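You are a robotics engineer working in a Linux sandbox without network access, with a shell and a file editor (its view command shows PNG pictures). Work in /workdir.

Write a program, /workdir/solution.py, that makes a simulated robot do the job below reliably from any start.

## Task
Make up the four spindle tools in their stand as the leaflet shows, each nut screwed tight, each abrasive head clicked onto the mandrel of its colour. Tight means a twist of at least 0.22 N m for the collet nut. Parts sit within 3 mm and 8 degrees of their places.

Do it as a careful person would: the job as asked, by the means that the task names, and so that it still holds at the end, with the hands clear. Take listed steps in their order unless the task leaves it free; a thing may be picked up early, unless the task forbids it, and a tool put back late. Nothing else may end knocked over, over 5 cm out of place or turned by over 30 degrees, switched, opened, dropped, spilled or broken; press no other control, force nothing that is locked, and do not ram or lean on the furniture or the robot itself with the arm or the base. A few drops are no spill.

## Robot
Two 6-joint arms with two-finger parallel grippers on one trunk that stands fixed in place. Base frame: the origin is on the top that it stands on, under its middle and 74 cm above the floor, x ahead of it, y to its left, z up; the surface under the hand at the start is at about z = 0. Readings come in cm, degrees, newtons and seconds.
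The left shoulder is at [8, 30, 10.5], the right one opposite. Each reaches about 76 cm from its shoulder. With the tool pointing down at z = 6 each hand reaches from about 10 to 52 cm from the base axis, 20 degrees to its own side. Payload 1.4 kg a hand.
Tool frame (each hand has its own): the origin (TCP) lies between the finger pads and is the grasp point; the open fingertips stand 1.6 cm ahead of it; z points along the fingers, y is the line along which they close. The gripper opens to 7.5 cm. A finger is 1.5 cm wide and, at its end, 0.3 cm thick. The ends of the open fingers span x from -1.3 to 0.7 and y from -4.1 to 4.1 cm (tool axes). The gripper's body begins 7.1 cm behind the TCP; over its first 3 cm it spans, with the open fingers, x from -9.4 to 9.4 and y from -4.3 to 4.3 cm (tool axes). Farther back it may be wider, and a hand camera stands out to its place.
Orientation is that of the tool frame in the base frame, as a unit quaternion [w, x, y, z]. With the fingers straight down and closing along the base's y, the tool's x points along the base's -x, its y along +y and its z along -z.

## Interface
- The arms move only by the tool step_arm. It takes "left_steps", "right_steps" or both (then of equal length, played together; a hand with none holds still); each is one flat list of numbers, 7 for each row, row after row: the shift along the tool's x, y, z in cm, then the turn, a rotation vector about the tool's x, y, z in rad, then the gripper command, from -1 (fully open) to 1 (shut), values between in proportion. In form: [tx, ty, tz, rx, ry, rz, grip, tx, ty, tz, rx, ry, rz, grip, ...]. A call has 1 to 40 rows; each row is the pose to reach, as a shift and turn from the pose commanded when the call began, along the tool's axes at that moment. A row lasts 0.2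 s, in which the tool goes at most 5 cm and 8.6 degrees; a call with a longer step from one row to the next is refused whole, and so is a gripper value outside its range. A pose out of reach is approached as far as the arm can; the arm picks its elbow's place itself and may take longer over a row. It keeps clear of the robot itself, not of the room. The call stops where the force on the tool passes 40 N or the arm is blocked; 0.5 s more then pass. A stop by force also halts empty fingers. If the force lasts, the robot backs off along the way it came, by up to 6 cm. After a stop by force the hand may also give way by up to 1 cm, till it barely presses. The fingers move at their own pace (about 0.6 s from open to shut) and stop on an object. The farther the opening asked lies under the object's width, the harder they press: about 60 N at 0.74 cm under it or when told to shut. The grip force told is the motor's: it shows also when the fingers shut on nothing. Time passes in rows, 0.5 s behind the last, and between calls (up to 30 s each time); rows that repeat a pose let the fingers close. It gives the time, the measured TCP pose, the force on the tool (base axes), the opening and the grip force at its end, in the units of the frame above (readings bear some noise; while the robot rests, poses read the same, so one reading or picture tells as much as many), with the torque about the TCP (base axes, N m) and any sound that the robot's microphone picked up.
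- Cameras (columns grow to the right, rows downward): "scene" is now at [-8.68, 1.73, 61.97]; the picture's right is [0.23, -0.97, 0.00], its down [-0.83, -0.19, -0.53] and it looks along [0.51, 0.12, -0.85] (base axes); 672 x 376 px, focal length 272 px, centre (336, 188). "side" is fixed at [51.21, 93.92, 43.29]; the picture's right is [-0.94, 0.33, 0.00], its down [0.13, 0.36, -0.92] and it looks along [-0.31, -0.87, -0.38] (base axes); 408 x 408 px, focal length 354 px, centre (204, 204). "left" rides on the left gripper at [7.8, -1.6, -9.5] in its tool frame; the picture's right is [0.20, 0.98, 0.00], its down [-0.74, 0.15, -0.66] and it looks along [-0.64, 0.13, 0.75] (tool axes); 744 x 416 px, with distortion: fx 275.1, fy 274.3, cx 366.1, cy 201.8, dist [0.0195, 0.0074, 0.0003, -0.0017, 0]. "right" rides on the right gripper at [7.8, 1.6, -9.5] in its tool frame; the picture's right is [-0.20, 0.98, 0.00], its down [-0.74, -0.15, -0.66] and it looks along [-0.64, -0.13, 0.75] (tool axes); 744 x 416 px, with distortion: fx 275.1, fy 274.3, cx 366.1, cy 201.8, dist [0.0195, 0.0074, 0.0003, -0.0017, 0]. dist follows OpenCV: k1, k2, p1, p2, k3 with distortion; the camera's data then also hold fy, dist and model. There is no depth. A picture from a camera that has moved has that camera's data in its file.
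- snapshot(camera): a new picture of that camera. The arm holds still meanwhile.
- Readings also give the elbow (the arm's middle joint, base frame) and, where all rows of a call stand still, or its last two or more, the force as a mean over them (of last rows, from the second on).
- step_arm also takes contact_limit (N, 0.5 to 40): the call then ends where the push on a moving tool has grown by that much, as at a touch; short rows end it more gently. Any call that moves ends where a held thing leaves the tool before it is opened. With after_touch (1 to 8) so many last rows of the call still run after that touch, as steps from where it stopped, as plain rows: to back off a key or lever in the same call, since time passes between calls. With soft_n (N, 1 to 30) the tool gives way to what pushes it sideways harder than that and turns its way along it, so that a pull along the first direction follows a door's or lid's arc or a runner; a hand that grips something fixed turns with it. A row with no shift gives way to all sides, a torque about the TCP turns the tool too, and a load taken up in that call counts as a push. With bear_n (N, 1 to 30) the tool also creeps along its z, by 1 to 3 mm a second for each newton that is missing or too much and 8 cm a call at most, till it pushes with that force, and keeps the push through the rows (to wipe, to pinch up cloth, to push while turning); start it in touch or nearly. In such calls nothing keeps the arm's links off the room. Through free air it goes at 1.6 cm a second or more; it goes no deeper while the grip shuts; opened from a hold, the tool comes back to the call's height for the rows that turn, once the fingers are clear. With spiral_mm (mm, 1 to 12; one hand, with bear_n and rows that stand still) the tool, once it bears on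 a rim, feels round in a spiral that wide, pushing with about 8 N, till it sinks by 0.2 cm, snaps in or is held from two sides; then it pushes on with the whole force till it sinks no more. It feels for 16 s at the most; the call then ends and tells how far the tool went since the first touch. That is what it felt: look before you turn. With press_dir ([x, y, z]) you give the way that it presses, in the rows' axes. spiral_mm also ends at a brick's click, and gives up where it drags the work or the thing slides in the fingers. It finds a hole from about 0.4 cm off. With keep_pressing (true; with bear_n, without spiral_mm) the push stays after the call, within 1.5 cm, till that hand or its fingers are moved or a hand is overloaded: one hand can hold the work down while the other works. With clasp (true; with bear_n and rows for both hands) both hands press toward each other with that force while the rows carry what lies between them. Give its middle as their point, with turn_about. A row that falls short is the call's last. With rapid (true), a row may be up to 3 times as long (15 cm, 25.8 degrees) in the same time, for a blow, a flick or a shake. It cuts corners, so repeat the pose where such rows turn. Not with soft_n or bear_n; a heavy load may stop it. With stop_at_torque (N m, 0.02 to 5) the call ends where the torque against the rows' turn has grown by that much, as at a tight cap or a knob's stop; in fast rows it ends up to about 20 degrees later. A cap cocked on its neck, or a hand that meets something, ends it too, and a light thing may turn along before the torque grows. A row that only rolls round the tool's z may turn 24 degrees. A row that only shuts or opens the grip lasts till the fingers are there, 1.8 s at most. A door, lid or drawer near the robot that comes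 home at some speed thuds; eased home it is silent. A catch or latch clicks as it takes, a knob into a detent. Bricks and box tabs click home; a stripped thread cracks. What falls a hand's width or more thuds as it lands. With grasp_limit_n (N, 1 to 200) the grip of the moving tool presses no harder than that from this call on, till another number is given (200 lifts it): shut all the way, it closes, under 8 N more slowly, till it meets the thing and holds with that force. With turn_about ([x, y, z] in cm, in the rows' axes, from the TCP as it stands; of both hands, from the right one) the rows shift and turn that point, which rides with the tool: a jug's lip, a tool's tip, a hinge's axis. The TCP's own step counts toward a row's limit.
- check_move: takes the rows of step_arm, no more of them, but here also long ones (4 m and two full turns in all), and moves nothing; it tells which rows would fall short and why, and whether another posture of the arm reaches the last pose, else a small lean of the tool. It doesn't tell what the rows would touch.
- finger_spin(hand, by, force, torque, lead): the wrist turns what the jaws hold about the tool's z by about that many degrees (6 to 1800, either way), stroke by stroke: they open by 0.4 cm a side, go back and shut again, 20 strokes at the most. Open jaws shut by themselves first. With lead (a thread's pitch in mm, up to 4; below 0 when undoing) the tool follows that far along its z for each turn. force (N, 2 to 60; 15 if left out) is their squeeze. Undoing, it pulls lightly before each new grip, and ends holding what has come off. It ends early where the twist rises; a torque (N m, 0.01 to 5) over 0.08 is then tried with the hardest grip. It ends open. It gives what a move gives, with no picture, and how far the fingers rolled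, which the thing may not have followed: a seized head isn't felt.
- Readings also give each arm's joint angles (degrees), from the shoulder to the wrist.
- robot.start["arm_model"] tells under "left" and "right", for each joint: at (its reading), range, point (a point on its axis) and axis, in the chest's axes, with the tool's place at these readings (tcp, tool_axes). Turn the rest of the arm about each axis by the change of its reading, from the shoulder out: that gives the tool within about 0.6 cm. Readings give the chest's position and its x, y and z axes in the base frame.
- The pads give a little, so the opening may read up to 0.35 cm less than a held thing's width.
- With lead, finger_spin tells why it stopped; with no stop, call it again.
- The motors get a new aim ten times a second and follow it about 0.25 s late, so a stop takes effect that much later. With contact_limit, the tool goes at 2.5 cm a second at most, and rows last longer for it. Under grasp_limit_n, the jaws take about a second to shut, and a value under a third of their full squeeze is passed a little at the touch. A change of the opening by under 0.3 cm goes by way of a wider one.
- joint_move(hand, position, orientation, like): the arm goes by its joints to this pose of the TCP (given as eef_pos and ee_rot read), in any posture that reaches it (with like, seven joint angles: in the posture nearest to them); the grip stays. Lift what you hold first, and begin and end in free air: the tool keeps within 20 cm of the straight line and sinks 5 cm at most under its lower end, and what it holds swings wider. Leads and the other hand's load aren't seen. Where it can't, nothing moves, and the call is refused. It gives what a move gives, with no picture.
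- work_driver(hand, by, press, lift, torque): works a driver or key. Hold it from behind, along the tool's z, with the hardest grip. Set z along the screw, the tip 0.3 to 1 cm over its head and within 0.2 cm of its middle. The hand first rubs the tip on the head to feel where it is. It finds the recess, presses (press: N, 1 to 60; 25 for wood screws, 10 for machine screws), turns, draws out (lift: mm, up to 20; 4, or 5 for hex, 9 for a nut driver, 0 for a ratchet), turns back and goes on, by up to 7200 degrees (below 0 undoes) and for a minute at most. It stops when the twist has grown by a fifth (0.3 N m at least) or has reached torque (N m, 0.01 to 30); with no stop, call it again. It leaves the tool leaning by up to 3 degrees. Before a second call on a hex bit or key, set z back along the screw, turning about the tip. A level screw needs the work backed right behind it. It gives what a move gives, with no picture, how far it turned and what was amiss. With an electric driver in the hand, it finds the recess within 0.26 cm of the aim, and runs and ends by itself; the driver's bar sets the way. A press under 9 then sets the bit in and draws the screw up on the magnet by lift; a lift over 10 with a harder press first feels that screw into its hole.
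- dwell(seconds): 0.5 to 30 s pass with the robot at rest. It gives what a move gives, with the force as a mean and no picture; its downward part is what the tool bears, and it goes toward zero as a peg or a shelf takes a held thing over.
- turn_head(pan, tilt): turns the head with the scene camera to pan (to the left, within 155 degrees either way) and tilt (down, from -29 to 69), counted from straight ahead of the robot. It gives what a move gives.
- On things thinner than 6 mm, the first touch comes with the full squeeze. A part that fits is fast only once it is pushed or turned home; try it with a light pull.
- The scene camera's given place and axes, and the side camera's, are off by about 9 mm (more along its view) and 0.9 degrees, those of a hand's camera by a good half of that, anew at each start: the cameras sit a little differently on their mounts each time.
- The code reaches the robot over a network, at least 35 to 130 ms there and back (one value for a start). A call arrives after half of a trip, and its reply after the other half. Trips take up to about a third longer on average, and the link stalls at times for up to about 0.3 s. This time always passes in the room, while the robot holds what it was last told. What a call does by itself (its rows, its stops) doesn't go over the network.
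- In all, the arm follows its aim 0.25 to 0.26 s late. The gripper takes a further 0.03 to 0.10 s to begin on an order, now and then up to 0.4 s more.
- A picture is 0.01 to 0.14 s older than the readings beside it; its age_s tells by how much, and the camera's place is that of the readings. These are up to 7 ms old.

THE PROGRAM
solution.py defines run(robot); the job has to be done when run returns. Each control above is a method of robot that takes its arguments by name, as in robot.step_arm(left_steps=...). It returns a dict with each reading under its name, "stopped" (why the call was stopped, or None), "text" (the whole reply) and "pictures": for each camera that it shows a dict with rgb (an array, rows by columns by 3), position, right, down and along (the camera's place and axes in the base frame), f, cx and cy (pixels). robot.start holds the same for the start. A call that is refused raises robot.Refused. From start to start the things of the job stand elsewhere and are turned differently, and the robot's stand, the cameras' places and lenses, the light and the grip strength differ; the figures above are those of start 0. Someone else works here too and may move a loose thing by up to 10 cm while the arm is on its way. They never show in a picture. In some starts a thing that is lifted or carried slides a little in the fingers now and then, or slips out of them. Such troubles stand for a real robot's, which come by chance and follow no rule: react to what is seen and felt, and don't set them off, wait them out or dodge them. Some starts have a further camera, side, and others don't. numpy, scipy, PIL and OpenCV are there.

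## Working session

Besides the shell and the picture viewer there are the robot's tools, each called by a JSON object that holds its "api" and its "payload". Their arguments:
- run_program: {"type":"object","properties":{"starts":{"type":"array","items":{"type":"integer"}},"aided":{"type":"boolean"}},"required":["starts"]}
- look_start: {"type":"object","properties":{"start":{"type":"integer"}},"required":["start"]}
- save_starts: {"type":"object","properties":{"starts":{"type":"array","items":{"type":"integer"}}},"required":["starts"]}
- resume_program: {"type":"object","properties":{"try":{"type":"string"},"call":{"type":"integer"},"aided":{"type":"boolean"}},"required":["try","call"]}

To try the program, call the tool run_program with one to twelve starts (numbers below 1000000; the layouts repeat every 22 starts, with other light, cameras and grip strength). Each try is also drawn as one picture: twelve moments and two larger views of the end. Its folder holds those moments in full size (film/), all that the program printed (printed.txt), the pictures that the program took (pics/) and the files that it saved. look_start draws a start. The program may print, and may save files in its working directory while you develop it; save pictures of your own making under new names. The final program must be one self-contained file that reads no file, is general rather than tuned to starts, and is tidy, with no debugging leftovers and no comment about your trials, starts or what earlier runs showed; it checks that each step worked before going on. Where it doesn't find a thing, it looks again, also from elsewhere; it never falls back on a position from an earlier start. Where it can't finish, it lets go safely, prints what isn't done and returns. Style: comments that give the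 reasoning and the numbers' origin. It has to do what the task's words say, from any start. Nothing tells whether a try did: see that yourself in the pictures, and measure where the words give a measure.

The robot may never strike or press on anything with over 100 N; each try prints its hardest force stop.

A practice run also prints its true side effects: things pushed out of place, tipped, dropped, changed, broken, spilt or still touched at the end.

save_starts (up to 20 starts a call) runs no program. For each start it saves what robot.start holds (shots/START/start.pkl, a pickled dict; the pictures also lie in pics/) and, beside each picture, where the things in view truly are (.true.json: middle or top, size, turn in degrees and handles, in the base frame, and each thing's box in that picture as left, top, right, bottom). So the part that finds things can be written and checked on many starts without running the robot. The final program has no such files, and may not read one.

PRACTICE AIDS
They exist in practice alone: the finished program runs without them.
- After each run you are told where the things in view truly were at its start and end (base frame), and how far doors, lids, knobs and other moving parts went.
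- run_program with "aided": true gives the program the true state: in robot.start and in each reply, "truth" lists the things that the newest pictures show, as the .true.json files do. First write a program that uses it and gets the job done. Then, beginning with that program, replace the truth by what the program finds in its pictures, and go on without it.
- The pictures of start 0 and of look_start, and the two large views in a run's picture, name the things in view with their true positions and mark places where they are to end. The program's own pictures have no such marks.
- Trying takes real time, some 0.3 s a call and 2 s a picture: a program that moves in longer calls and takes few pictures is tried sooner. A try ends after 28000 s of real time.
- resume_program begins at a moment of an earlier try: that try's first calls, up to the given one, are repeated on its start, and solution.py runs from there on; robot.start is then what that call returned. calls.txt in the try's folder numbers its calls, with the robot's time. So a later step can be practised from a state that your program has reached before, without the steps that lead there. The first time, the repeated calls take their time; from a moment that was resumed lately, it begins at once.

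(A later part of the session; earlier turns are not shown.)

```bash
cd /workdir; cat src/a_geometry.py src/b_models.py
```

```text
import copy
import itertools
from types import SimpleNamespace

import cv2
import numpy as np
from scipy.spatial import ConvexHull
from scipy.spatial.transform import Rotation

# ---------------------------------------------------------------------------------------------
# Geometry. Lengths are in cm, angles in rad, poses are 4 x 4 matrices (or stacks of them).
# ---------------------------------------------------------------------------------------------

DEG = np.pi / 180
X, Y, Z = 0, 1, 2
UP = np.array([0., 0., 1.])


def norm(v):
    return np.linalg.norm(v, axis=-1)


def unit(v):
    return v / (norm(v)[..., None] + 1e-12)


def shift(v):
    v = np.asarray(v, float)
    pose = np.tile(np.eye(4), v.shape[:-1] + (1, 1))
    pose[..., :3, 3] = v
    return pose


def turn(axis, angle):
    angle = np.asarray(angle, float)
    pose = np.tile(np.eye(4), angle.shape + (1, 1))
    i, j = (axis + 1) % 3, (axis + 2) % 3
    pose[..., i, i] = pose[..., j, j] = np.cos(angle)
    pose[..., j, i] = np.sin(angle)
    pose[..., i, j] = -np.sin(angle)
    return pose


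def as_pose(step):
    """The pose for a shift and a rotation vector, six numbers."""
    step = np.asarray(step, float)
    pose = shift(step[..., :3])
    pose[..., :3, :3] = Rotation.from_rotvec(step[..., 3:]).as_matrix()
    return pose


def as_step(pose):
    return np.concatenate([place(pose), Rotation.from_matrix(pose[..., :3, :3]).as_rotvec()], -1)


def place(pose):
    return pose[..., :3, 3]


def axis_of(pose, axis=Z):
    return pose[..., :3, axis]


def inverse(pose):
    return np.linalg.inv(pose)


def carry(pose, points):
    return points @ np.swapaxes(pose[..., :3, :3], -1, -2) + place(pose)[..., None, :]


def nudged(pose, step):
    """The pose shifted, and turned about its own origin, along the axes that it is given in."""
    out = as_pose(step) @ shift(-place(pose)) @ pose
    out[..., :3, 3] += place(pose)
    return out


def laid_on(pose, other):
    """The pose brought to the other's origin and z axis by the least turn."""
    across = np.cross(axis_of(pose), axis_of(other))
    angle = np.arctan2(norm(across), axis_of(pose) @ axis_of(other))
    return nudged(pose, np.r_[place(other) - place(pose), unit(across) * angle])


def tilt_of(pose):
    return np.arccos(np.clip(pose[..., Z, Z], -1, 1))


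def heading_of(pose):
    return np.arctan2(pose[..., Y, X], pose[..., X, X])


def twists(origin, axes=np.eye(3)):
    """How unit shifts along, and turns about, three axes at an origin move space (6 x 6)."""
    return np.block([[axes, np.cross(origin, axes.T).T], [np.zeros((3, 3)), axes]])


def grid(*ranges):
    return [a.ravel() for a in np.meshgrid(*ranges, indexing='ij')]


# ---------------------------------------------------------------------------------------------
# The arm. Link lengths and joint ranges are those of robot.start["arm_model"], with the zeros
# and signs of the joints chosen so that one chain serves both arms.
# ---------------------------------------------------------------------------------------------

BASES = {'left': (6., 30., 0.), 'right': (6., -30., 0.)}
UPPER_ARM, FOREARM, FOREARM_RISE, WRIST = 26.4, 24.5, 6., 7.4
LINKS = shift([(0, 0, 0), (2, 0, 10.5), (0, 0, UPPER_ARM), (FOREARM, 0, FOREARM_RISE),
               (0, 0, -WRIST), (0, 0, 0)])
JOINT_AXES = (Z, Y, Y, Y, X, Z)
JOINT_LOW = np.array([-148, -88, -88, -178, -88, -118]) * DEG
JOINT_HIGH = np.array([148, 118, 85, -2, 88, 118]) * DEG
DOWN = turn(Y, np.pi)                       # a tool that points straight down
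WRIST_TO_TOOL = DOWN @ shift((4.4, 0, 16.63))


def chain(joints):
    """The frames of the six joints and of the tool, from the arm's own base."""
    frames, frame = [], np.eye(4)
    for k, axis in enumerate(JOINT_AXES):
        frame = frame @ LINKS[k] @ turn(axis, joints[..., k])
        frames.append(frame)
    return np.stack(frames + [frame @ WRIST_TO_TOOL], -3)


def solve_chain(tool):
    """The joints for a tool pose, elbow up; NaN where the wrist is out of reach."""
    wrist = tool @ inverse(WRIST_TO_TOOL)
    x, y, z = np.moveaxis(place(wrist), -1, 0)
    swing = np.arctan2(y, x)
    m = turn(Z, -swing) @ wrist
    pitch = np.arctan2(m[..., X, Z], m[..., Z, Z])
    out = np.hypot(x, y) - LINKS[1, X, 3] + WRIST * np.sin(pitch)
    up = z - LINKS[1, Z, 3] + WRIST * np.cos(pitch)
    span = np.hypot(out, up)
    cosine = (span**2 + UPPER_ARM**2 - FOREARM**2 - FOREARM_RISE**2) / (2 * span * UPPER_ARM)
    shoulder = np.arctan2(out, up) - np.arccos(np.where(abs(cosine) < 1, cosine, np.nan))
    fore = np.arctan2(out - UPPER_ARM * np.sin(shoulder), up - UPPER_ARM * np.cos(shoulder))
    fore = (fore - np.arctan2(FOREARM, FOREARM_RISE) + np.pi) % (2 * np.pi) - np.pi
    return np.stack([swing, shoulder, fore - shoulder, pitch - fore,
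                     -np.arcsin(np.clip(m[..., Y, Z], -1, 1)),
                     np.arctan2(m[..., Y, X], m[..., Y, Y])], -1)


def joint_room(joints):
    """How far the tightest joint is from its stop; negative out of reach."""
    return np.nan_to_num(np.minimum(joints - JOINT_LOW, JOINT_HIGH - joints).min(-1), nan=-1)


def joint_twists(frames):
    """How a unit turn of each joint moves space, one joint a row."""
    axes = np.stack([axis_of(frames[..., k, :, :], a) for k, a in enumerate(JOINT_AXES)], -2)
    return np.concatenate([np.cross(place(frames)[..., :6, :], axes), axes], -1)


def tip_moves(frames):
    """How a unit turn of each joint shifts the TCP: 3 x 6."""
    moves = joint_twists(frames)
    return (moves[:, :3] + np.cross(moves[:, 3:], place(frames[6]))).T


def gravity_torque(frames):
    """The torque on each joint in kg m, from rough masses at the elbow, wrist and hand."""
    moves, torque = joint_twists(frames), 0
    for k, mass, centre in ((2, 1., (0, 0, 0)), (3, 1.2, (0, 0, 0)), (6, 1., (-3.5, 0, -11))):
        point = carry(frames[..., k, :, :], np.array([centre], float))
        rise = (moves[..., :3] + np.cross(moves[..., 3:], point))[..., Z]
        torque = torque + mass * rise * (np.arange(6) < k) / 100
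    return torque


# ---------------------------------------------------------------------------------------------
# Colours. A pixel is divided by the table's colour in the same picture, which takes out the
# light and the camera's cast. Its three features are log brightness, red - green and
# blue - green, the last two compressed so that near-greys stay apart.
# ---------------------------------------------------------------------------------------------

# Mean and spread of the three features, measured on pictures of each material.
COLOURS = {
    'table':  ((0.00, 0.00, 0.00), (0.22, 0.25, 0.30)),
    'blue':   ((-0.70, -2.10, 2.70), (0.30, 0.30, 0.25)),
    'hole':   ((-2.00, -2.00, 2.50), (0.60, 0.80, 0.70)),
    'grey':   ((-0.15, -0.90, 1.90), (0.25, 0.35, 0.25)),
    'rail':   ((-0.95, -0.50, 1.80), (0.25, 0.45, 0.35)),
    'white':  ((0.15, -0.50, 1.30), (0.30, 0.40, 0.45)),
    'paper':  ((0.15, -0.25, 1.15), (0.28, 0.30, 0.35)),
    'wall':   ((0.00, -0.80, 1.65), (0.28, 0.35, 0.35)),
    'red':    ((-0.55, 3.70, 0.00), (0.40, 0.35, 1.00)),
    'azure':  ((-0.45, -2.20, 3.10), (0.45, 0.50, 0.35)),
    'yellow': ((-0.45, 2.30, -3.50), (0.35, 0.40, 0.30)),
    'shade':  ((-0.50, 0.00, 0.00), (0.40, 0.45, 0.60)),
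    'steel':  ((-0.40, -0.40, 1.30), (0.40, 0.55, 0.70)),
    'black':  ((-1.20, -0.20, 1.40), (0.40, 0.60, 0.75)),
    'brass':  ((-0.60, 2.30, -3.00), (0.35, 0.35, 0.35)),
    'brown':  ((-0.95, 2.90, -1.10), (0.45, 0.30, 0.60)),
    'felt':   ((0.00, 0.00, 0.00), (0.22, 0.25, 0.30)),     # just the table's colour
    'maroon': ((-0.50, 2.70, 1.80), (0.25, 0.25, 0.35)),
    'bore':   ((-1.00, -0.70, 1.80), (0.70, 0.55, 0.50)),
    'finger': ((-1.00, -0.20, 1.30), (0.45, 0.55, 0.70)),
    'robot':  ((0.00, 0.00, 0.00), (9.00, 9.00, 9.00)),     # anything; never used as evidence
    'room':   ((0.00, 0.00, 0.00), (9.00, 9.00, 9.00)),     # anything beyond the table's edges
}
MATERIAL = SimpleNamespace(**{name: k for k, name in enumerate(COLOURS)})
BINS = 36                                                   # 36 ** 3 cells fit in 16 bits
FEATURE_LOW, FEATURE_HIGH = np.array([-3., -4.3, -4.3]), np.array([1., 4.3, 4.3])


def colour_features(relative):
    light = relative.mean(-1, keepdims=True) + .05
    tint = (relative[..., [0, 2]] - relative[..., [1]]) / light
    return np.concatenate([np.log(light / 1.05), np.arcsinh(tint / .05)], -1)


def colour_cells(relative):
    scaled = (colour_features(relative) - FEATURE_LOW) / (FEATURE_HIGH - FEATURE_LOW)
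    cell = np.clip(scaled * BINS, 0, BINS - 1).astype(np.uint16)
    return (cell[..., 0] * BINS + cell[..., 1]) * BINS + cell[..., 2]


def colour_odds():
    """For each material and colour cell, the log odds against a colour drawn at random."""
    cells = np.stack(grid(*[(np.arange(BINS) + .5) / BINS] * 3), -1)
    features = FEATURE_LOW + cells * (FEATURE_HIGH - FEATURE_LOW)
    odds = np.array([(1 + (((features - mean) / spread) ** 2).sum(1) / 8) ** -5.5
                     for mean, spread in COLOURS.values()])     # Student's t: glints and blur
    return np.log(1 + odds / odds.mean(1, keepdims=True)).astype(np.float32)


ODDS = colour_odds()
ODDS[MATERIAL.room] = 2.5                   # half a good match: the room may look like a part


# ---------------------------------------------------------------------------------------------
# Shapes, each a union of convex solids. All sizes were measured by fitting these very models
# to close pictures; they are good to about half a millimetre.
# ---------------------------------------------------------------------------------------------

class Solid:
    def __init__(self, points, material):
        self.points, self.material = np.array(points, float), getattr(MATERIAL, material)
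        hull = ConvexHull(self.points)
        _, first, face = np.unique(hull.equations.round(4) + 0., axis=0,
                                   return_index=True, return_inverse=True)
        face = face.ravel()
        self.planes = hull.equations[first]
        self.ball = ball_round(self.points)
        mine, corner = np.nonzero(face[:, None] < face[hull.neighbors])
        ends = hull.simplices[mine[:, None], (corner[:, None] + [1, 2]) % 3]
        self.edges = self.points[ends]
        self.flanks = self.planes[np.c_[face[mine], face[hull.neighbors[mine, corner]]], :3]


class Shape:
    def __init__(self, *solids):
        self.solids = solids
        self.points = np.vstack([s.points for s in solids])
        self.edges = np.vstack([s.edges for s in solids])
        self.flanks = np.vstack([s.flanks for s in solids])
        self.sharp = (self.flanks[:, 0] * self.flanks[:, 1]).sum(1) < np.cos(28 * DEG)
        self.ball = ball_round(self.points)
        self.height, self.radius = self.points[:, Z].max(), norm(self.points[:, :2]).max()
        self.probes = None


def ball_round(points):
    centre = (points.min(0) + points.max(0)) / 2
    return centre, norm(points - centre).max()


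def box(xs, ys, zs, material):
    return Solid(list(itertools.product(xs, ys, zs)), material)


def lathe(profile, material, x=0., y=0., sides=24):
    """A turned solid from (radius, height) pairs; the polygon has the circle's mean radius."""
    angles = np.arange(sides) * 2 * np.pi / sides
    ring = (1 + (np.pi / sides) ** 2 / 3) * np.c_[np.cos(angles), np.sin(angles)]
    return Solid([(x + r * c, y + r * s, z) for r, z in profile for c, s in ring], material)


def spot(radius, z, material, x=0., y=0.):
    """The mouth of a hole, drawn as a thin disc."""
    return lathe([(radius, z - .01), (radius, z + .005)], material, x, y)


STAND_TOP = 6.
STATIONS = (10.8, 3.6, -3.6, -10.8)         # the holes along the stand, from left to right
LABEL_COLOURS = ('white', 'red', 'azure', 'yellow')
RACK_SLOTS, RACK_FLOOR = (6.75, 2.25, -2.25, -6.75), .4
FLANGE_LOW, FLANGE_HIGH, CHUCK_TOP = 4.65, 6.17, 9.6


def stand_shape(labels):
    depth = (-3.18, 3.18)
    solids = [box(depth, (-15, 15), (5.5, STAND_TOP), 'grey'),
              box((-3.18, -2.9), (-15, 15), (2.15, STAND_TOP), 'grey')]
    for side in (-1, 1):
        rail = ((1.98, STAND_TOP), (1.98, 6.4), (2.2, 6.7), (3., 6.7), (3., STAND_TOP))
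        solids += [Solid([(side * x, y, z) for x, z in rail for y in (-14.5, 14.5)], 'rail'),
                   box(depth, (side * 14.23, side * 15), (0, STAND_TOP), 'grey'),
                   box(depth, (side * 14.23, side * 17.2), (0, .4), 'grey')]
        solids += [lathe([(.52, .4), (.52, .75)], 'rail', x, side * 16.2, 8) for x in (-2, 2)]
    for y, colour in zip(STATIONS, labels):
        solids += [spot(1.6, STAND_TOP, 'shade', 0, y),
                   box((-3.19, -3.17), (y - 3.25, y + 3.25), (2.94, 5.1), colour)]
    return Shape(*solids)


def strip_shape(half_width, half_length, pegs):
    return Shape(box((-half_width, half_width), (-half_length, half_length), (0, .78), 'blue'),
                 *[lathe([(.27, .78), (.27, 1.47)], 'steel', 0, y, 8) for y in pegs])


def chuck_shape():
    """The flange is a disc of radius 2.3 with flats 1.9 from the axis, facing along x."""
    arc = np.linspace(-1, 1, 9) * np.arcsin(1.9 / 2.3)
    flange = [(2.3 * np.sin(a), side * 2.3 * np.cos(a), z)
              for side in (-1, 1) for a in arc for z in (FLANGE_LOW, FLANGE_HIGH)]
    return Shape(lathe([(.84, 0), (1.55, FLANGE_LOW)], 'steel'), Solid(flange, 'black'),
                 lathe([(1.6, FLANGE_HIGH), (1.6, CHUCK_TOP)], 'steel'),
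                 spot(1.3, CHUCK_TOP, 'bore'))


def mandrel_shape(colour):
    return Shape(lathe([(.49, 0), (.49, 7.2)], colour),
                 lathe([(.36, 7.2), (.36, 8), (.25, 8.22), (.1, 8.3)], 'steel', sides=12))


def finger_shape(side):
    """A finger in the tool's axes, its pad in the plane y = 0."""
    def section(z, front, back, inner, outer, back_outer):
        return [(front, side * inner, z), (front, side * outer, z),
                (back, side * inner, z), (back, side * back_outer, z)]
    knuckle = section(-.64, .55, -2.51, .02, .65, .33)
    tip = section(1.66, .56, -.44, 0, .31, .31) + section(1.39, .5, -.82, 0, .31, .31)
    root = section(-5.26, .56, -7.02, .43, 2.53, 2.53) + section(-6, .56, -7.5, .43, 2.5, 2.5)
    heel = section(-3.2, -4.8, -5.2, .4, 1.6, 1.6) + section(-5, -5, -9.7, .3, 2.5, 2.6)
    return Shape(Solid(tip + knuckle, 'finger'), Solid(knuckle + root, 'finger'),
                 Solid(heel + section(-6, -5, -9.7, .3, 2.5, 2.6), 'robot'))


SHAPES = {
    'stand': stand_shape(LABEL_COLOURS),
    'leaflet': Shape(Solid([(x + thick, y, z) for x, z in ((-.3, 0), (14.85, 26.3))     # A3, leaning 30 degrees
                            for y in (-21, 21) for thick in (0, .15)], 'paper')),
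    'block': Shape(box((-6.5, 6.5), (-6.5, 6.5), (0, 5.17), 'blue'),
                   *[spot(1.65, 5.17, 'hole', x, y) for x in (-3.6, 3.6) for y in (-3.6, 3.6)]),
    'rack': Shape(box((-1.8, 1.8), (-9, 9), (0, 2.96), 'blue')),
    'long strip': strip_shape(2, 10.5, (-7.8, 0, 7.8)),
    'short strip': strip_shape(1.8, 9, RACK_SLOTS),
    'chuck': chuck_shape(),
    'collet': Shape(lathe([(.91, 0), (1.19, 1.2), (1.19, 3.1), (1.05, 3.3)], 'brass'),
                    spot(.6, 3.3, 'bore')),
    'nut': Shape(lathe([(2.11, 0), (2.11, 1.81), (1.8, 2.3)], 'black'), spot(.58, 2.3, 'bore')),
    'router bit': Shape(lathe([(.49, 0), (.49, 8.9), (.4, 9)], 'steel')),
    'red mandrel': mandrel_shape('red'),
    'blue mandrel': mandrel_shape('azure'),
    'yellow mandrel': mandrel_shape('yellow'),
    'flap wheel': Shape(lathe([(1, 0), (1, 1.48)], 'red'),
                        lathe([(2.18, 1.48), (2.18, 3.75)], 'brown'), spot(.88, 3.8, 'red')),
    'felt bob': Shape(lathe([(1.05, 0), (1.05, 1.38)], 'azure'),
                      lathe([(1.6, 1.38), (1.6, 3.5), (1.15, 4.4), (.5, 5)], 'felt')),
    'disc pad': Shape(lathe([(1, 0), (1, 1.7)], 'yellow'),
                      lathe([(1, 1.7), (2.5, 2.34), (2.5, 2.5)], 'yellow'),
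                      lathe([(2.5, 2.5), (2.5, 3)], 'maroon')),
}
LANDMARKS = ('stand', 'block', 'rack', 'long strip', 'short strip')
SHANKS = {'white': 'router bit', 'red': 'red mandrel', 'azure': 'blue mandrel', 'yellow': 'yellow mandrel'}
HEADS = {'red': 'flap wheel', 'azure': 'felt bob', 'yellow': 'disc pad'}
ROUND = ('collet', 'nut', *SHANKS.values(), *HEADS.values())
FINGERS = {side: finger_shape(side) for side in (-1, 1)}

# The rest of the robot, roughly and a little large: it only hides things. One shape a frame.
LIMBS = {
    0: Shape(lathe([(5, 0), (5, 14)], 'robot', 1, 0, 8)),
    1: Shape(box((-3.6, 3.6), (-4.2, 4.2), (-4, 30), 'robot')),
    2: Shape(box((-3.5, 28), (-4.2, 4.2), (-3, 9.5), 'robot')),
    3: Shape(box((-4, 4), (-4.5, 4.5), (-11, 4), 'robot'), box((3, 9.8), (-4, 4), (-10.6, -2.8), 'robot')),
    6: Shape(box((-9.8, 1.1), (-6.5, 6.5), (-9, -5.4), 'robot'),
             box((-9.6, -.8), (-3.6, 3.6), (-18, -9), 'robot')),
}
STALK = Shape(box((-2, 10), (-3.2, 3.2), (-13, -9), 'robot'))
FOOTINGS = Shape(Solid([(x + dx, dy, z) for x, z in ((0, 0), (-12, 50))       # the head's mast
                        for dx in (-2.5, 2.5) for dy in (-2.3, 2.3)], 'robot'),
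                 lathe([(5.8, 0), (5.8, 4), (3.5, 10)], 'robot', sides=12),
                 *[box((x - 4.2, x + 4.2), (y - 10.2, y + 10.2), (0, .6), 'robot')
                   for x, y, _ in BASES.values()])

# The robot will not move a hand into these parts of itself, margins included. Their sizes were
# mapped with check_move: mast and base plates in the base frame, the rest in an arm's frames.
KEEP_OUT = Shape(Solid([(x + dx, dy, z) for x, z in ((0, 0), (-12, 50))
                        for dx in (-3.7, 3.7) for dy in (-1.7, 1.7)], 'robot'),
                 lathe([(5.8, 0), (5.8, 5.2)], 'robot', sides=12), lathe([(3.6, 0), (3.6, 10)], 'robot', sides=12),
                 *[box((x - 4.3, x + 4.3), (y - 11.2, y + 11.2), (0, 6.1), 'robot') for x, y, _ in BASES.values()])
OWN_LIMBS = {0: Shape(box((-5, 5.7), (-3.6, 3.6), (6, 13.8), 'robot')),
             1: Shape(box((-4, 4.5), (-2.1, 2.1), (-3.7, 28), 'robot'))}


class Body:
    """A shape at a pose: in the base frame, or in the tool frame of the arm that holds it."""

    def __init__(self, kind, pose, shape=None, holder=None):
        self.kind, self.pose, self.holder = kind, pose, holder
        self.shape = shape or SHAPES[kind]

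    def nudge(self, step):
        moved = nudged(self.pose, step)
        # Pictures say nothing of how a round part is turned about its axis.
        self.pose = laid_on(self.pose, moved) if self.kind in ROUND else moved

    def middle(self, pose=None):
        return carry(self.pose if pose is None else pose, self.shape.ball[0][None])[0]
```

```bash
cd /workdir; cat src/h_survey.py
```

```text
# ---------------------------------------------------------------------------------------------
# Getting to know the bench, and keeping track of what lies on it.
# ---------------------------------------------------------------------------------------------

# Large things first: what they explain in the pictures is then not taken for something small.
NEEDED = {'chuck': 4, 'flap wheel': 1, 'disc pad': 1, 'nut': 4, 'collet': 4, 'felt bob': 1,
          **dict.fromkeys(SHANKS.values(), 1)}
SURE = .5           # a part that is there shows over 0.6 of its edges, an empty place under 0.4


def best_pairing(scores):
    """For each row of a square table its own column, so that the scores' sum is highest."""
    rows = range(len(scores))
    return max(itertools.permutations(rows), key=lambda order: np.array(scores)[rows, order].sum())


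class Surveyor(Driver):
    def __init__(self, robot):
        super().__init__(robot)
        self.stand, self.labels = None, ()
        self.fast = []                      # the parts that are in their places in the stand
        self.tumbled = set()                # kinds of which a part has fallen, and may be upside down
        self.lost = []                      # parts that are no longer where they were believed

    def all(self, kind):
        return [body for body in self.world.bodies if body.kind == kind]

    def missing(self):
        return {kind: count - len(self.all(kind)) for kind, count in NEEDED.items() if count > len(self.all(kind))}

    def bench(self, spacing, centres=(), radius=np.inf):
        """Points on the table within the arms' reach, or those of them near some centres."""
        x, y = grid(np.arange(TABLE_FRONT + 3, TABLE_BACK, spacing),
                    place(self.stand.pose)[Y] + np.arange(-TABLE_HALF, TABLE_HALF + 1, spacing))
        reach = np.min([np.hypot(x - bx, y - by) for bx, by, _ in BASES.values()], 0)
        near = np.min([np.hypot(x - cx, y - cy) for cx, cy, _ in centres] or [0 * x], 0)
        return np.c_[x, y, 0 * x][(5 < reach) & (reach < 66) & (near < radius)]

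    def rise(self):
        """Lifts both hands straight up, before anything is known of what stands round them."""
        for arm in self.arms:
            for joints in above(arm, arm.joints):
                self.slide(arm, arm.tool(joints), 2.5)
            self.park(arm)

    def find_stand(self):
        for spread_out in (18, 0, 36):
            for y in {-spread_out, spread_out}:
                self.head_picture((30, y))
            search = Search(self.world, self.views)
            for kind in ('stand', 'block'):
                for found in search.fixtures(kind)[:1]:
                    if found.merit > 1.5 and not self.all(kind):
                        search.add(self.world.add(Body(kind, found.pose), spread(2, 0, 0, 3)))
            if self.all('stand'):
                self.stand, = self.all('stand')
                # Until the leaflet is found it may be anywhere from 16 cm behind the stand on.
                self.planner.clutter = [Body('leaflet', self.stand.pose @ shift((16, y, 0))) for y in (-40, 0, 40)]
                return self.refit()
        raise Trouble('the stand was not found')

    def find_fixtures(self):
        """The blue fixtures look alike, so each place goes to the kind whose edges fit it best."""
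        search, sigmas, candidates = self.refit(), spread(.5, 0, 0, 2), []
        for kind in LANDMARKS:
            for found in search.fixtures(kind) if not self.all(kind) else ():
                found.body, found.share = search.check(kind, found.pose, sigmas)
                candidates.append(found)
        for found in sorted(candidates, key=lambda f: -f.share * f.merit):
            if found.share > SURE and not any(b.kind == found.body.kind or overlap(b, found.body) for b in self.world.bodies):
                self.world.add(found.body, sigmas)
        self.find_leaflet(search)

    def find_leaflet(self, search):
        """It stands behind the stand. Paper is much like the wall, so its edges have the last word."""
        x, y, spin = grid(np.arange(14, 36, 1.5), np.arange(-30, 31, 2.), np.arange(-20, 21, 4) * DEG)
        poses, sigmas = self.stand.pose @ shift(np.c_[x, y, 0 * x]) @ turn(Z, spin), spread(1, 0, 0, 3)
        best = poses[np.argsort(-search.gain(SHAPES['leaflet'], poses)[0])[:12]]
        body, share = max((search.check('leaflet', pose, sigmas) for pose in best), key=lambda found: found[1])
        if share > SURE - .1:
            self.world.add(body, sigmas / 2)
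            self.planner.clutter = []

    def marks(self):
        return np.vstack([carry(b.pose, b.shape.solids[0].points) for b in self.world.bodies if b.kind in LANDMARKS])

    def calibrate(self, arm):
        """A hand's camera learns its arm's errors on the fixtures."""
        marks, learnt = self.marks(), 0
        for _ in range(10):
            weights = self.world.random.uniform(.3, 1, len(marks))
            way, _ = self.planner.viewpoint(arm, marks, weights, 35)
            if way:
                self.follow(arm, way)
                learnt += bool(self.look(arm.name, fingers=True))
            if learnt == 2:
                return
        raise Trouble(f'the {arm.name} camera could not be matched to the stand')

    def scan(self, arm, cells, need, most, screens=()):
        """Takes pictures of cells on the table for as long as a view is worth a good part of what
        they still need, which is counted down. A fixture in view keeps the picture's pose right."""
        marks, mine = self.marks(), cells[:, Y] * BASES[arm.name][Y] > 0
        enough = min(len(cells) * .2, 28)
        for _ in range(most):
            weights = np.r_[need.clip(0) * (.3 + mine), np.full(len(marks), .4 * enough / len(marks))]
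            if weights[:len(cells)].sum() < enough:
                break
            way, worth = self.planner.viewpoint(arm, np.vstack([cells, marks]), weights, 28, screens=screens)
            if worth[:len(cells)] @ weights[:len(cells)] < enough:
                break
            self.follow(arm, way)
            self.look(arm.name)
            need -= worth[:len(cells)]

    def refit(self):
        """Old pictures again, with all that has been learnt since."""
        for view in self.views:
            self.world.fit(view)
        return Search(self.world, [view for view in self.views if view.fitted])

    def survey(self):
        self.rise()
        self.find_stand()
        cells = self.bench(4.)
        need = np.full(len(cells), 2.2)
        for arm in self.arms:
            self.calibrate(arm)
            # The arm is over the middle now, so the head sees where it was parked.
            self.world.fit(self.head_picture((20, 1.5 * BASES[arm.name][Y])))
            self.scan(arm, cells, need, 10)
            self.park(arm)
        if 'side' in self.robot.start['pictures']:
            self.look('side')
        self.find_fixtures()
        search = self.refit()
        self.read_labels(search)
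        self.find_parts(search)
        self.restock()

    def read_labels(self, search):
        """The colours of the labels on the stand, from left to right, tell which tool goes where."""
        along, up = grid(np.linspace(-2.8, 2.8, 12), (3.25, 4.8))      # below and above the lettering
        odds = np.zeros((len(STATIONS), len(LABEL_COLOURS)))
        for (k, y), view in itertools.product(enumerate(STATIONS), search.drawn):
            shown, cells, known = search.sample(view, carry(self.stand.pose, np.c_[0 * up - 3.2, y + along, up]))
            cells = cells[shown & (known != MATERIAL.grey)]
            odds[k] += [ODDS[getattr(MATERIAL, colour), cells].sum() for colour in LABEL_COLOURS]
        self.labels = [LABEL_COLOURS[k] for k in best_pairing(odds)]
        self.stand.shape = stand_shape(self.labels)

    def find_parts(self, search):
        """The shanks are too thin for an open search; they are first sought in their rack."""
        slots = self.slots()
        if slots:
            gains = [search.gain(SHAPES[kind], np.array(slots))[0] for kind in SHANKS.values()]
            for kind, k in zip(SHANKS.values(), best_pairing(gains)):
                search.add(self.world.add(Body(kind, slots[k]), spread(.08, .05, 1, 0)))
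        self.take_stock(search, self.bench(.8))

    def slots(self):
        return [rack.pose @ shift((0, y, RACK_FLOOR)) for rack in self.all('rack') for y in RACK_SLOTS]

    def homes(self, kind):
        """Poses off the table in which a kind of part may be found."""
        return self.slots() if kind in SHANKS.values() else []

    def take_stock(self, search, points, last=False):
        """Adds the missing parts to the world, as far as they show over these points. In the last
        resort the right colours make up for poor edges; each part is confirmed before it is taken."""
        for kind, count in self.missing().items():
            likely = [b.pose for b in self.lost if b.kind == kind] + self.homes(kind)
            for found in search.parts(kind, count, points[:, X], points[:, Y], kind in self.tumbled, likely):
                others = [b for b in self.world.bodies if b.kind in NEEDED and not b.holder and
                          (b.kind == kind or b not in self.fast)]
                sure = found.share > SURE or (last and found.share > .35 and found.merit > 2.2)
                if sure and kind in self.missing() and not any(overlap(found.body, b) for b in others):
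                    pose = found.body.pose
                    if kind == 'router bit' and kind in self.tumbled:
                        pose = search.flutes_up(pose)
                    pose, sigmas = at_rest(kind, pose, self.world.bodies)
                    search.add(self.world.add(Body(kind, pose), sigmas))
        self.lost = [body for body in self.lost if body.kind in self.missing()]

    def restock(self):
        """Looks for missing parts with new pictures, in widening circles round their last places."""
        for attempt, radius in enumerate((13, 26, np.inf, np.inf)):
            self.views = self.views[:0] if len(self.views) > 8 or radius < 20 else self.views
            centres = [body.middle() for body in self.lost]
            if not self.missing():
                break
            if not centres and radius < np.inf:
                continue
            cells = self.bench(3. if radius < 20 else 4., centres, radius)
            need = np.full(len(cells), 1.8)
            for arm in sorted(self.arms, key=lambda arm: norm(cells - BASES[arm.name]).mean()):
                if (need > .5).mean() > .1:
                    self.park(self.world.other(arm))
                    # What has fallen often comes to rest against something large, and behind it.
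                    self.scan(arm, cells, need, 8, self.all('stand') + self.all('block'))
            self.take_stock(Search(self.world, [view for view in self.views if view.fitted]),
                            self.bench(.8, centres, radius), attempt == 3)
        self.lost = []

    def lose(self, body):
        if body.holder:
            body.pose, body.holder.load, body.holder = self.world.pose_of(body), None, None
            self.tumbled.add(body.kind)
        self.world.remove(body)
        self.lost.append(body)

    def audit(self, seen):
        """Loose parts whose edges and colours both are gone from the last picture have been
        moved. They are sought in that same picture first."""
        view = self.views[-1]
        for body, (count, share) in seen.items():
            if body.kind in NEEDED and body not in self.fast and not body.holder and count > 30 and share < .4:
                whole = view.shows(view.project(carry(body.pose, body.shape.points))).all()
                if whole and Search(self.world.frozen(body), [view]).rate(body.shape, body.pose).merit < .8:
                    self.lose(body)
                    self.take_stock(Search(self.world, [view]), self.bench(.8, [body.middle()], 13))
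```

```bash
cd /workdir; cat src/j_job.py
```

```text
# ---------------------------------------------------------------------------------------------
# The job. The leaflet's steps are: all chucks into the stand, all collets into the chucks, each
# shank to the label of its tool, all nuts screwed on, and each head on to its mandrel.
# ---------------------------------------------------------------------------------------------

CHUCK, COLLET, SHANK, NUT, HEAD = range(5)
# How high above the chuck's tip the lower end of each part comes to rest, as measured.
SEATS = {COLLET: 7.43, SHANK: 6.25, NUT: 9.25}
# Let go this near to its seat, a part is caught and slides home.
CAUGHT = {CHUCK: 1., COLLET: .7, SHANK: 1.5, NUT: .6}
ASTRAY = 1.         # farther than this off the station's axis, a part has missed its hole
# How far below and above its seat a part may seem to be. A nut may be a few turns down already.
SEEN_OFF = {CHUCK: (-.3, .2), COLLET: (-.3, .25), SHANK: (-.6, .9), NUT: (-.7, .25), HEAD: (-.4, .3)}
MANDREL_SHOULDER = 7.1
NUT_SNUG, NUT_PITCH = 8.82, .15
# The twist to reach, in N m: the 0.22 asked for, up to 0.2 of friction in the reading, and some.
NUT_TORQUE = .55
MOST_MOVES = 24


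class Stuck(Trouble):
    """There is nothing left to try with the parts as they are believed to lie."""


class Station:
    """One hole of the stand: the kinds of part that belong there, and the parts that are in."""

    def __init__(self, stand, y, colour):
        self.stand, self.y, self.parts, self.tight = stand, y, [], False
        self.kinds = ['chuck', 'collet', SHANKS[colour], 'nut'] + ([HEADS[colour]] if colour in HEADS else [])

    def seat(self, level):
        if level == CHUCK:
            return self.stand.pose @ shift((0, self.y, STAND_TOP - FLANGE_LOW))
        if level == HEAD:
            return shift(place(self.parts[SHANK].pose @ shift(UP * MANDREL_SHOULDER)))
        return shift(place(self.parts[CHUCK].pose @ shift(UP * SEATS[level])))

    def holds(self, body):
        """Whether a part is where the next one belongs. The task allows 3 mm and 8 degrees."""
        off, (low, high) = place(body.pose - self.seat(len(self.parts))), SEEN_OFF[len(self.parts)]
        return norm(off[:2]) < .3 and low < off[Z] < high and tilt_of(body.pose) < 6 * DEG

    def mouth(self, level):
        """The point where a part first meets what it goes into or on to."""
        if level == CHUCK:
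            return place(self.stand.pose @ shift((0, self.y, STAND_TOP)))
        below = self.parts[min(level - 1, SHANK)]
        return place(below.pose @ shift(UP * below.shape.height))


class Job(Handler):
    def __init__(self, robot):
        super().__init__(robot)
        self.stations = []

    def press(self, arm, force, spiral=None):
        """Pushes the load straight down, feeling round for the hole if a spiral (mm) is given."""
        options = {'spiral_mm': spiral} if spiral else {}
        self.rows(arm, [arm.joints] * (3 if spiral else 10), bear_n=force,
                  press_dir=(-arm.tool()[Z, :3]).tolist(), **options)

    def insert(self, arm, station, leg):
        """Lowers the load into its seat. Returns whether it got there."""
        level, body = len(station.parts), arm.load

        def lower_to(point, step=1.2, angle=0, **options):
            pose = shift(point - place(leg.pose)) @ leg.pose @ turn(Z, angle * DEG)
            self.settle(arm, self.aim(arm, pose), tries=1 if options else 3, step=step, **options)

        def off(point):
            return place(self.world.pose_of(body)) - point

        for _ in range(3):
            lower_to(station.mouth(level) + UP * .7)
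            self.check_load(arm)
            if norm(off(station.mouth(level))[:2]) < .12:
                break
        # The fingertips would meet the chuck, so the collet falls its last few millimetres.
        seat, self.heard = place(station.seat(level)) + UP * .3 * (level == COLLET), ''
        lower_to(seat - UP * .15, .5, contact_limit=TOUCH)
        for _ in range(2):
            if norm(off(seat)[:2]) > ASTRAY or 'snap' in self.heard:
                break
            if level == HEAD:               # the catch takes at about 12 N, once the pin is 0.4 cm in
                self.press(arm, 20, 3 if off(seat)[Z] > .85 else None)
            elif off(seat)[Z] > .15:
                self.press(arm, 8, 3 if off(seat)[Z] > 1 else None)
        for angle in (7, -7, 0) if level == CHUCK else ():
            # If the flange rides on the rails, turning it to and fro lets its flats drop between them.
            if .3 < off(seat)[Z] < 1:
                lower_to(seat + UP * .2, angle=angle, rest=2)
        if level == HEAD:
            return 'snap' in self.heard
        return off(seat)[Z] < CAUGHT[level] and norm(off(seat)[:2]) < ASTRAY

    def seated(self, arm, station, body):
        """Whether a picture shows the part in its place."""
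        level, sigmas = len(station.parts), spread(.12, .25, 1.5, 3)
        body.pose = laid_on(body.pose, station.seat(level))
        for attempt in range(2):
            share = self.examine(arm, body, sigmas)
            if (share or 0) >= SURE and station.holds(body):
                if level == SHANK:          # its tip shows poorly, but it can only stand on the chuck's floor
                    body.nudge(np.r_[UP * place(station.seat(level) - body.pose), 0, 0, 0])
                return True
            if attempt or not self.view_station(arm, station):
                break
        if share is None or level == HEAD:  # nothing speaks against what was felt, or heard to snap
            body.pose = laid_on(body.pose, station.seat(level))
            return True
        if share < SURE:
            self.tumbled.add(body.kind)
            self.lose(body)
        return False

    def view_station(self, arm, station):
        points = station.mouth(CHUCK) + np.array([(x, y, z) for x, y, z in zip(*grid((-3, 3), (-3, 3), (0, 6, 12)))])
        way, _ = self.planner.viewpoint(arm, points, np.ones(len(points)), 20)
        if way:
            self.follow(arm, way)
        return bool(way)

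    def mount(self, station, leg):
        """Carries a part one leg of its way, and seats it if that leg ends at the station."""
        self.pick(leg)
        arm, body = leg.arm, leg.body
        self.check_load(arm)
        if not leg.last:
            return self.unload(arm)
        self.bring(leg)
        for _ in range(3):
            if self.insert(arm, station, leg):
                break
            self.lift(arm, station.mouth(len(station.parts))[Z] + 1 - place(self.world.pose_of(body))[Z])
        else:
            raise Trouble(f'the {body.kind} would not go in')
        self.let_go(arm)
        self.accept(arm, station, body)

    def accept(self, arm, station, body):
        if not self.seated(arm, station, body):
            raise Trouble(f'the {body.kind} is not in its place')
        station.parts.append(body)
        self.fast.append(body)

    def plan_strokes(self, nut):
        """The arm, and the longest run of its poses round the nut, clockwise. Straight down is
        out of the wrist's range here, so the hand leans and goes round on a cone."""
        leans, rise, best = np.arange(10, 45, 6) * DEG, self.rise_for(nut, nut.pose), (0, None, None)
        for arm, lean in itertools.product(self.arms, leans):
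            grasps = grasp_of('nut', lean, -SPINS)
            cost = self.planner.strain(arm, nut, shift(place(nut.pose)) @ grasps, rise)
            for first, count in itertools.product(range(len(SPINS)), range(4, 14)):
                run = (first + np.arange(count)) % len(SPINS)
                best = max(best, (count - 2 * cost[run].max() - 2 * lean, arm, grasps[run]), key=lambda b: b[0])
        if not best[1]:
            raise Trouble('there is no room to turn the nut')
        return best[1:]

    def screw(self, station):
        """Turns the nut down, stroke by stroke, and tightens it."""
        nut, chuck = station.parts[NUT], station.parts[CHUCK]
        arm, grasps = self.plan_strokes(nut)
        rise, wide = self.rise_for(nut, nut.pose), GRIPS['nut'].width + 2 * FINGER_GAPS[0]

        def stroke(height):
            return arm.joints_for(shift(place(chuck.pose @ shift(UP * height))) @ grasps)

        def torque():
            return self.reply[arm.name + '_torque'][Z]

        height = place(nut.pose)[Z] - place(chuck.pose)[Z]
        self.park(self.world.other(arm))
        self.opening[arm] = wide
        self.travel(arm, stroke(height + rise)[0])
        self.look(arm.name)
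        try:
            self.slide(arm, arm.tool(stroke(height)[0]), .8)
            # Three turns run the nut down; one more may pass before the thread catches.
            for _ in range(int(6 * len(SPINS) / (len(grasps) - 1))):
                self.settle(arm, arm.tool(stroke(height)[0]))
                if abs(self.grip(arm, 0) - GRIPS['nut'].width) > .5:
                    raise Trouble('the fingers did not shut on the nut')
                height = max(height - NUT_PITCH * (len(grasps) - 1) / len(SPINS), NUT_SNUG)
                joints = stroke(height - .05)
                fine = np.array([np.interp(np.arange(0, len(joints) - 1, .3), range(len(joints)), q) for q in joints.T]).T
                stopped = self.rows(arm, fine[2::2], stop_at_torque=.2)
                at = norm(fine - arm.joints).argmin()
                for step in fine[at + 1:at + 13] if stopped else ():
                    if torque() < NUT_TORQUE:
                        self.rows(arm, [step] * 3)
                station.tight = bool(stopped) and torque() >= NUT_TORQUE
                self.grip(arm, wide)
                if station.tight:
                    break
                self.rows(arm, joints[norm(joints - arm.joints).argmin()::-1])
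        finally:
            self.grip(arm, wide)
            self.lift(arm, rise)
        nut.pose = chuck.pose @ shift(UP * NUT_SNUG)
        self.examine(arm, nut, spread(.05, .3, 1, 0))
        # A twist that rises while the nut is still high means that it is cocked, not tight.
        station.tight &= place(nut.pose)[Z] - place(chuck.pose)[Z] < NUT_SNUG + .2
        if not station.tight:
            raise Trouble('the nut did not tighten')

    def homes(self, kind):
        return super().homes(kind) + [s.seat(len(s.parts)) for s in self.stations if s.kinds[len(s.parts):][:1] == [kind]]

    def loose(self, kind):
        return sorted((body for body in self.all(kind) if body not in self.fast), key=lambda body: -body.middle()[Y])

    def next_leg(self, stations):
        """The next station and leg. A part that has come to rest on the stand goes to the station
        that it blocks; the others are paired with the stations from left to right."""
        level, pairs = len(stations[0].parts), []
        for kind in dict.fromkeys(station.kinds[level] for station in stations):
            parts, wanting = self.loose(kind), [station for station in stations if station.kinds[level] == kind]
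            for body, station in itertools.product(parts, wanting):
                if norm((body.middle() - station.mouth(CHUCK))[:2]) < 3.6 and body.middle()[Z] > STAND_TOP - 1:
                    if body in parts and station in wanting:
                        pairs.insert(0, (wanting.pop(wanting.index(station)), parts.pop(parts.index(body))))
            pairs += zip(wanting, parts)
        # What one part blocks is free once that part is gone, so the easy ones go first.
        for relay, easy in ((False, 4), (True, 9)):
            legs = []
            for station, body in pairs:
                # Planned a little high: the fingers stay above the chuck as the collet goes in.
                leg = self.plan_leg(body, shift(UP * .5 * (level == COLLET)) @ station.seat(level), relay)
                leg.cost += ASKEW * self.pinned(body)
                if leg.cost < easy:
                    return station, leg
                legs.append((station, leg))
        if not any(np.isfinite(leg.cost) for _, leg in legs):
            raise Stuck(f'no {stations[0].kinds[level]} was found within reach')
        return min(legs, key=lambda pair: pair[1].cost)

    def recover(self):
        """After any trouble: empty hands, and what has just gone missing found again."""
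        for arm in self.arms:
            if arm.load and arm.width < .3:
                self.lose(arm.load)
            if arm.load:
                self.unload(arm)
        if self.lost:
            self.restock()

    def start_afresh(self, level):
        """Forgets the loose parts that this step needs, and looks for them all over the bench."""
        for body in list(self.world.bodies):
            if body not in self.fast and any(s.kinds[level:level + 1] == [body.kind] for s in self.stations):
                self.tumbled.add(body.kind)
                self.lose(body)
        self.restock()

    def advance(self, level):
        """Does the next thing that this step of the leaflet asks for. Returns False if none is left."""
        slack = [s for s in self.stations if level == NUT and len(s.parts) > NUT and not s.tight]
        waiting = [s for s in self.stations if len(s.parts) == level < len(s.kinds) and (s.tight or level < HEAD)]
        fallen = [(s, body) for s in waiting for body in self.loose(s.kinds[level]) if level < HEAD and s.holds(body)]
        if slack:
            self.screw(slack[0])
        elif fallen:                        # it slipped out of the fingers right into its seat
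            station, body = fallen[0]
            arm = min(self.arms, key=lambda arm: norm(body.middle() - BASES[arm.name]))
            self.park(self.world.other(arm))
            self.view_station(arm, station)
            self.accept(arm, station, body)
        elif waiting:
            station, leg = self.next_leg(waiting)
            try:
                self.mount(station, leg)
            except Trouble:
                self.failed.append(leg)
                raise
        return bool(slack or waiting)

    def assemble(self):
        """Goes through the leaflet's steps. A step takes four to twelve moves if all goes well."""
        for level in (CHUCK, COLLET, SHANK, NUT, HEAD):
            dead_ends, afresh = 0, False
            for _ in range(MOST_MOVES):
                try:
                    self.recover()
                    if afresh:
                        afresh = False
                        self.start_afresh(level)
                    if not self.advance(level):
                        break
                except (Trouble, self.robot.Refused) as trouble:
                    afresh = isinstance(trouble, Stuck)
                    dead_ends += afresh
                    print(f'{"Trying again" if dead_ends < 3 else "Leaving this step"}: {trouble}.')
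                    if dead_ends == 3:
                        break

    def work(self):
        try:
            self.survey()
            self.stations = [Station(self.stand, y, colour) for y, colour in zip(STATIONS, self.labels)]
        except (Trouble, self.robot.Refused) as trouble:
            print(f'Not done: no part is in the stand, because {trouble}.')
        self.finish()

    def finish(self):
        self.assemble()
        for arm in self.arms:
            self.retire(arm)
        for station in self.stations:
            tool, left = station.kinds[-1 if len(station.kinds) > HEAD else SHANK], station.kinds[len(station.parts):]
            if left:
                print(f'Not done: the {tool} tool still lacks its {", ".join(left)}.')
            if len(station.parts) > NUT and not station.tight:
                print(f'Not done: the nut of the {tool} tool is not tight.')

    def retire(self, arm):
        """Leaves the hand empty and clear of the work. A load is lowered till it rests on something."""
        try:
            if arm.load:
                self.put_off(arm)
            self.park(arm)
        except (Trouble, self.robot.Refused) as trouble:
            print(f'The {arm.name} arm is not parked: {trouble}.')


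def run(robot):
    Job(robot).work()
```

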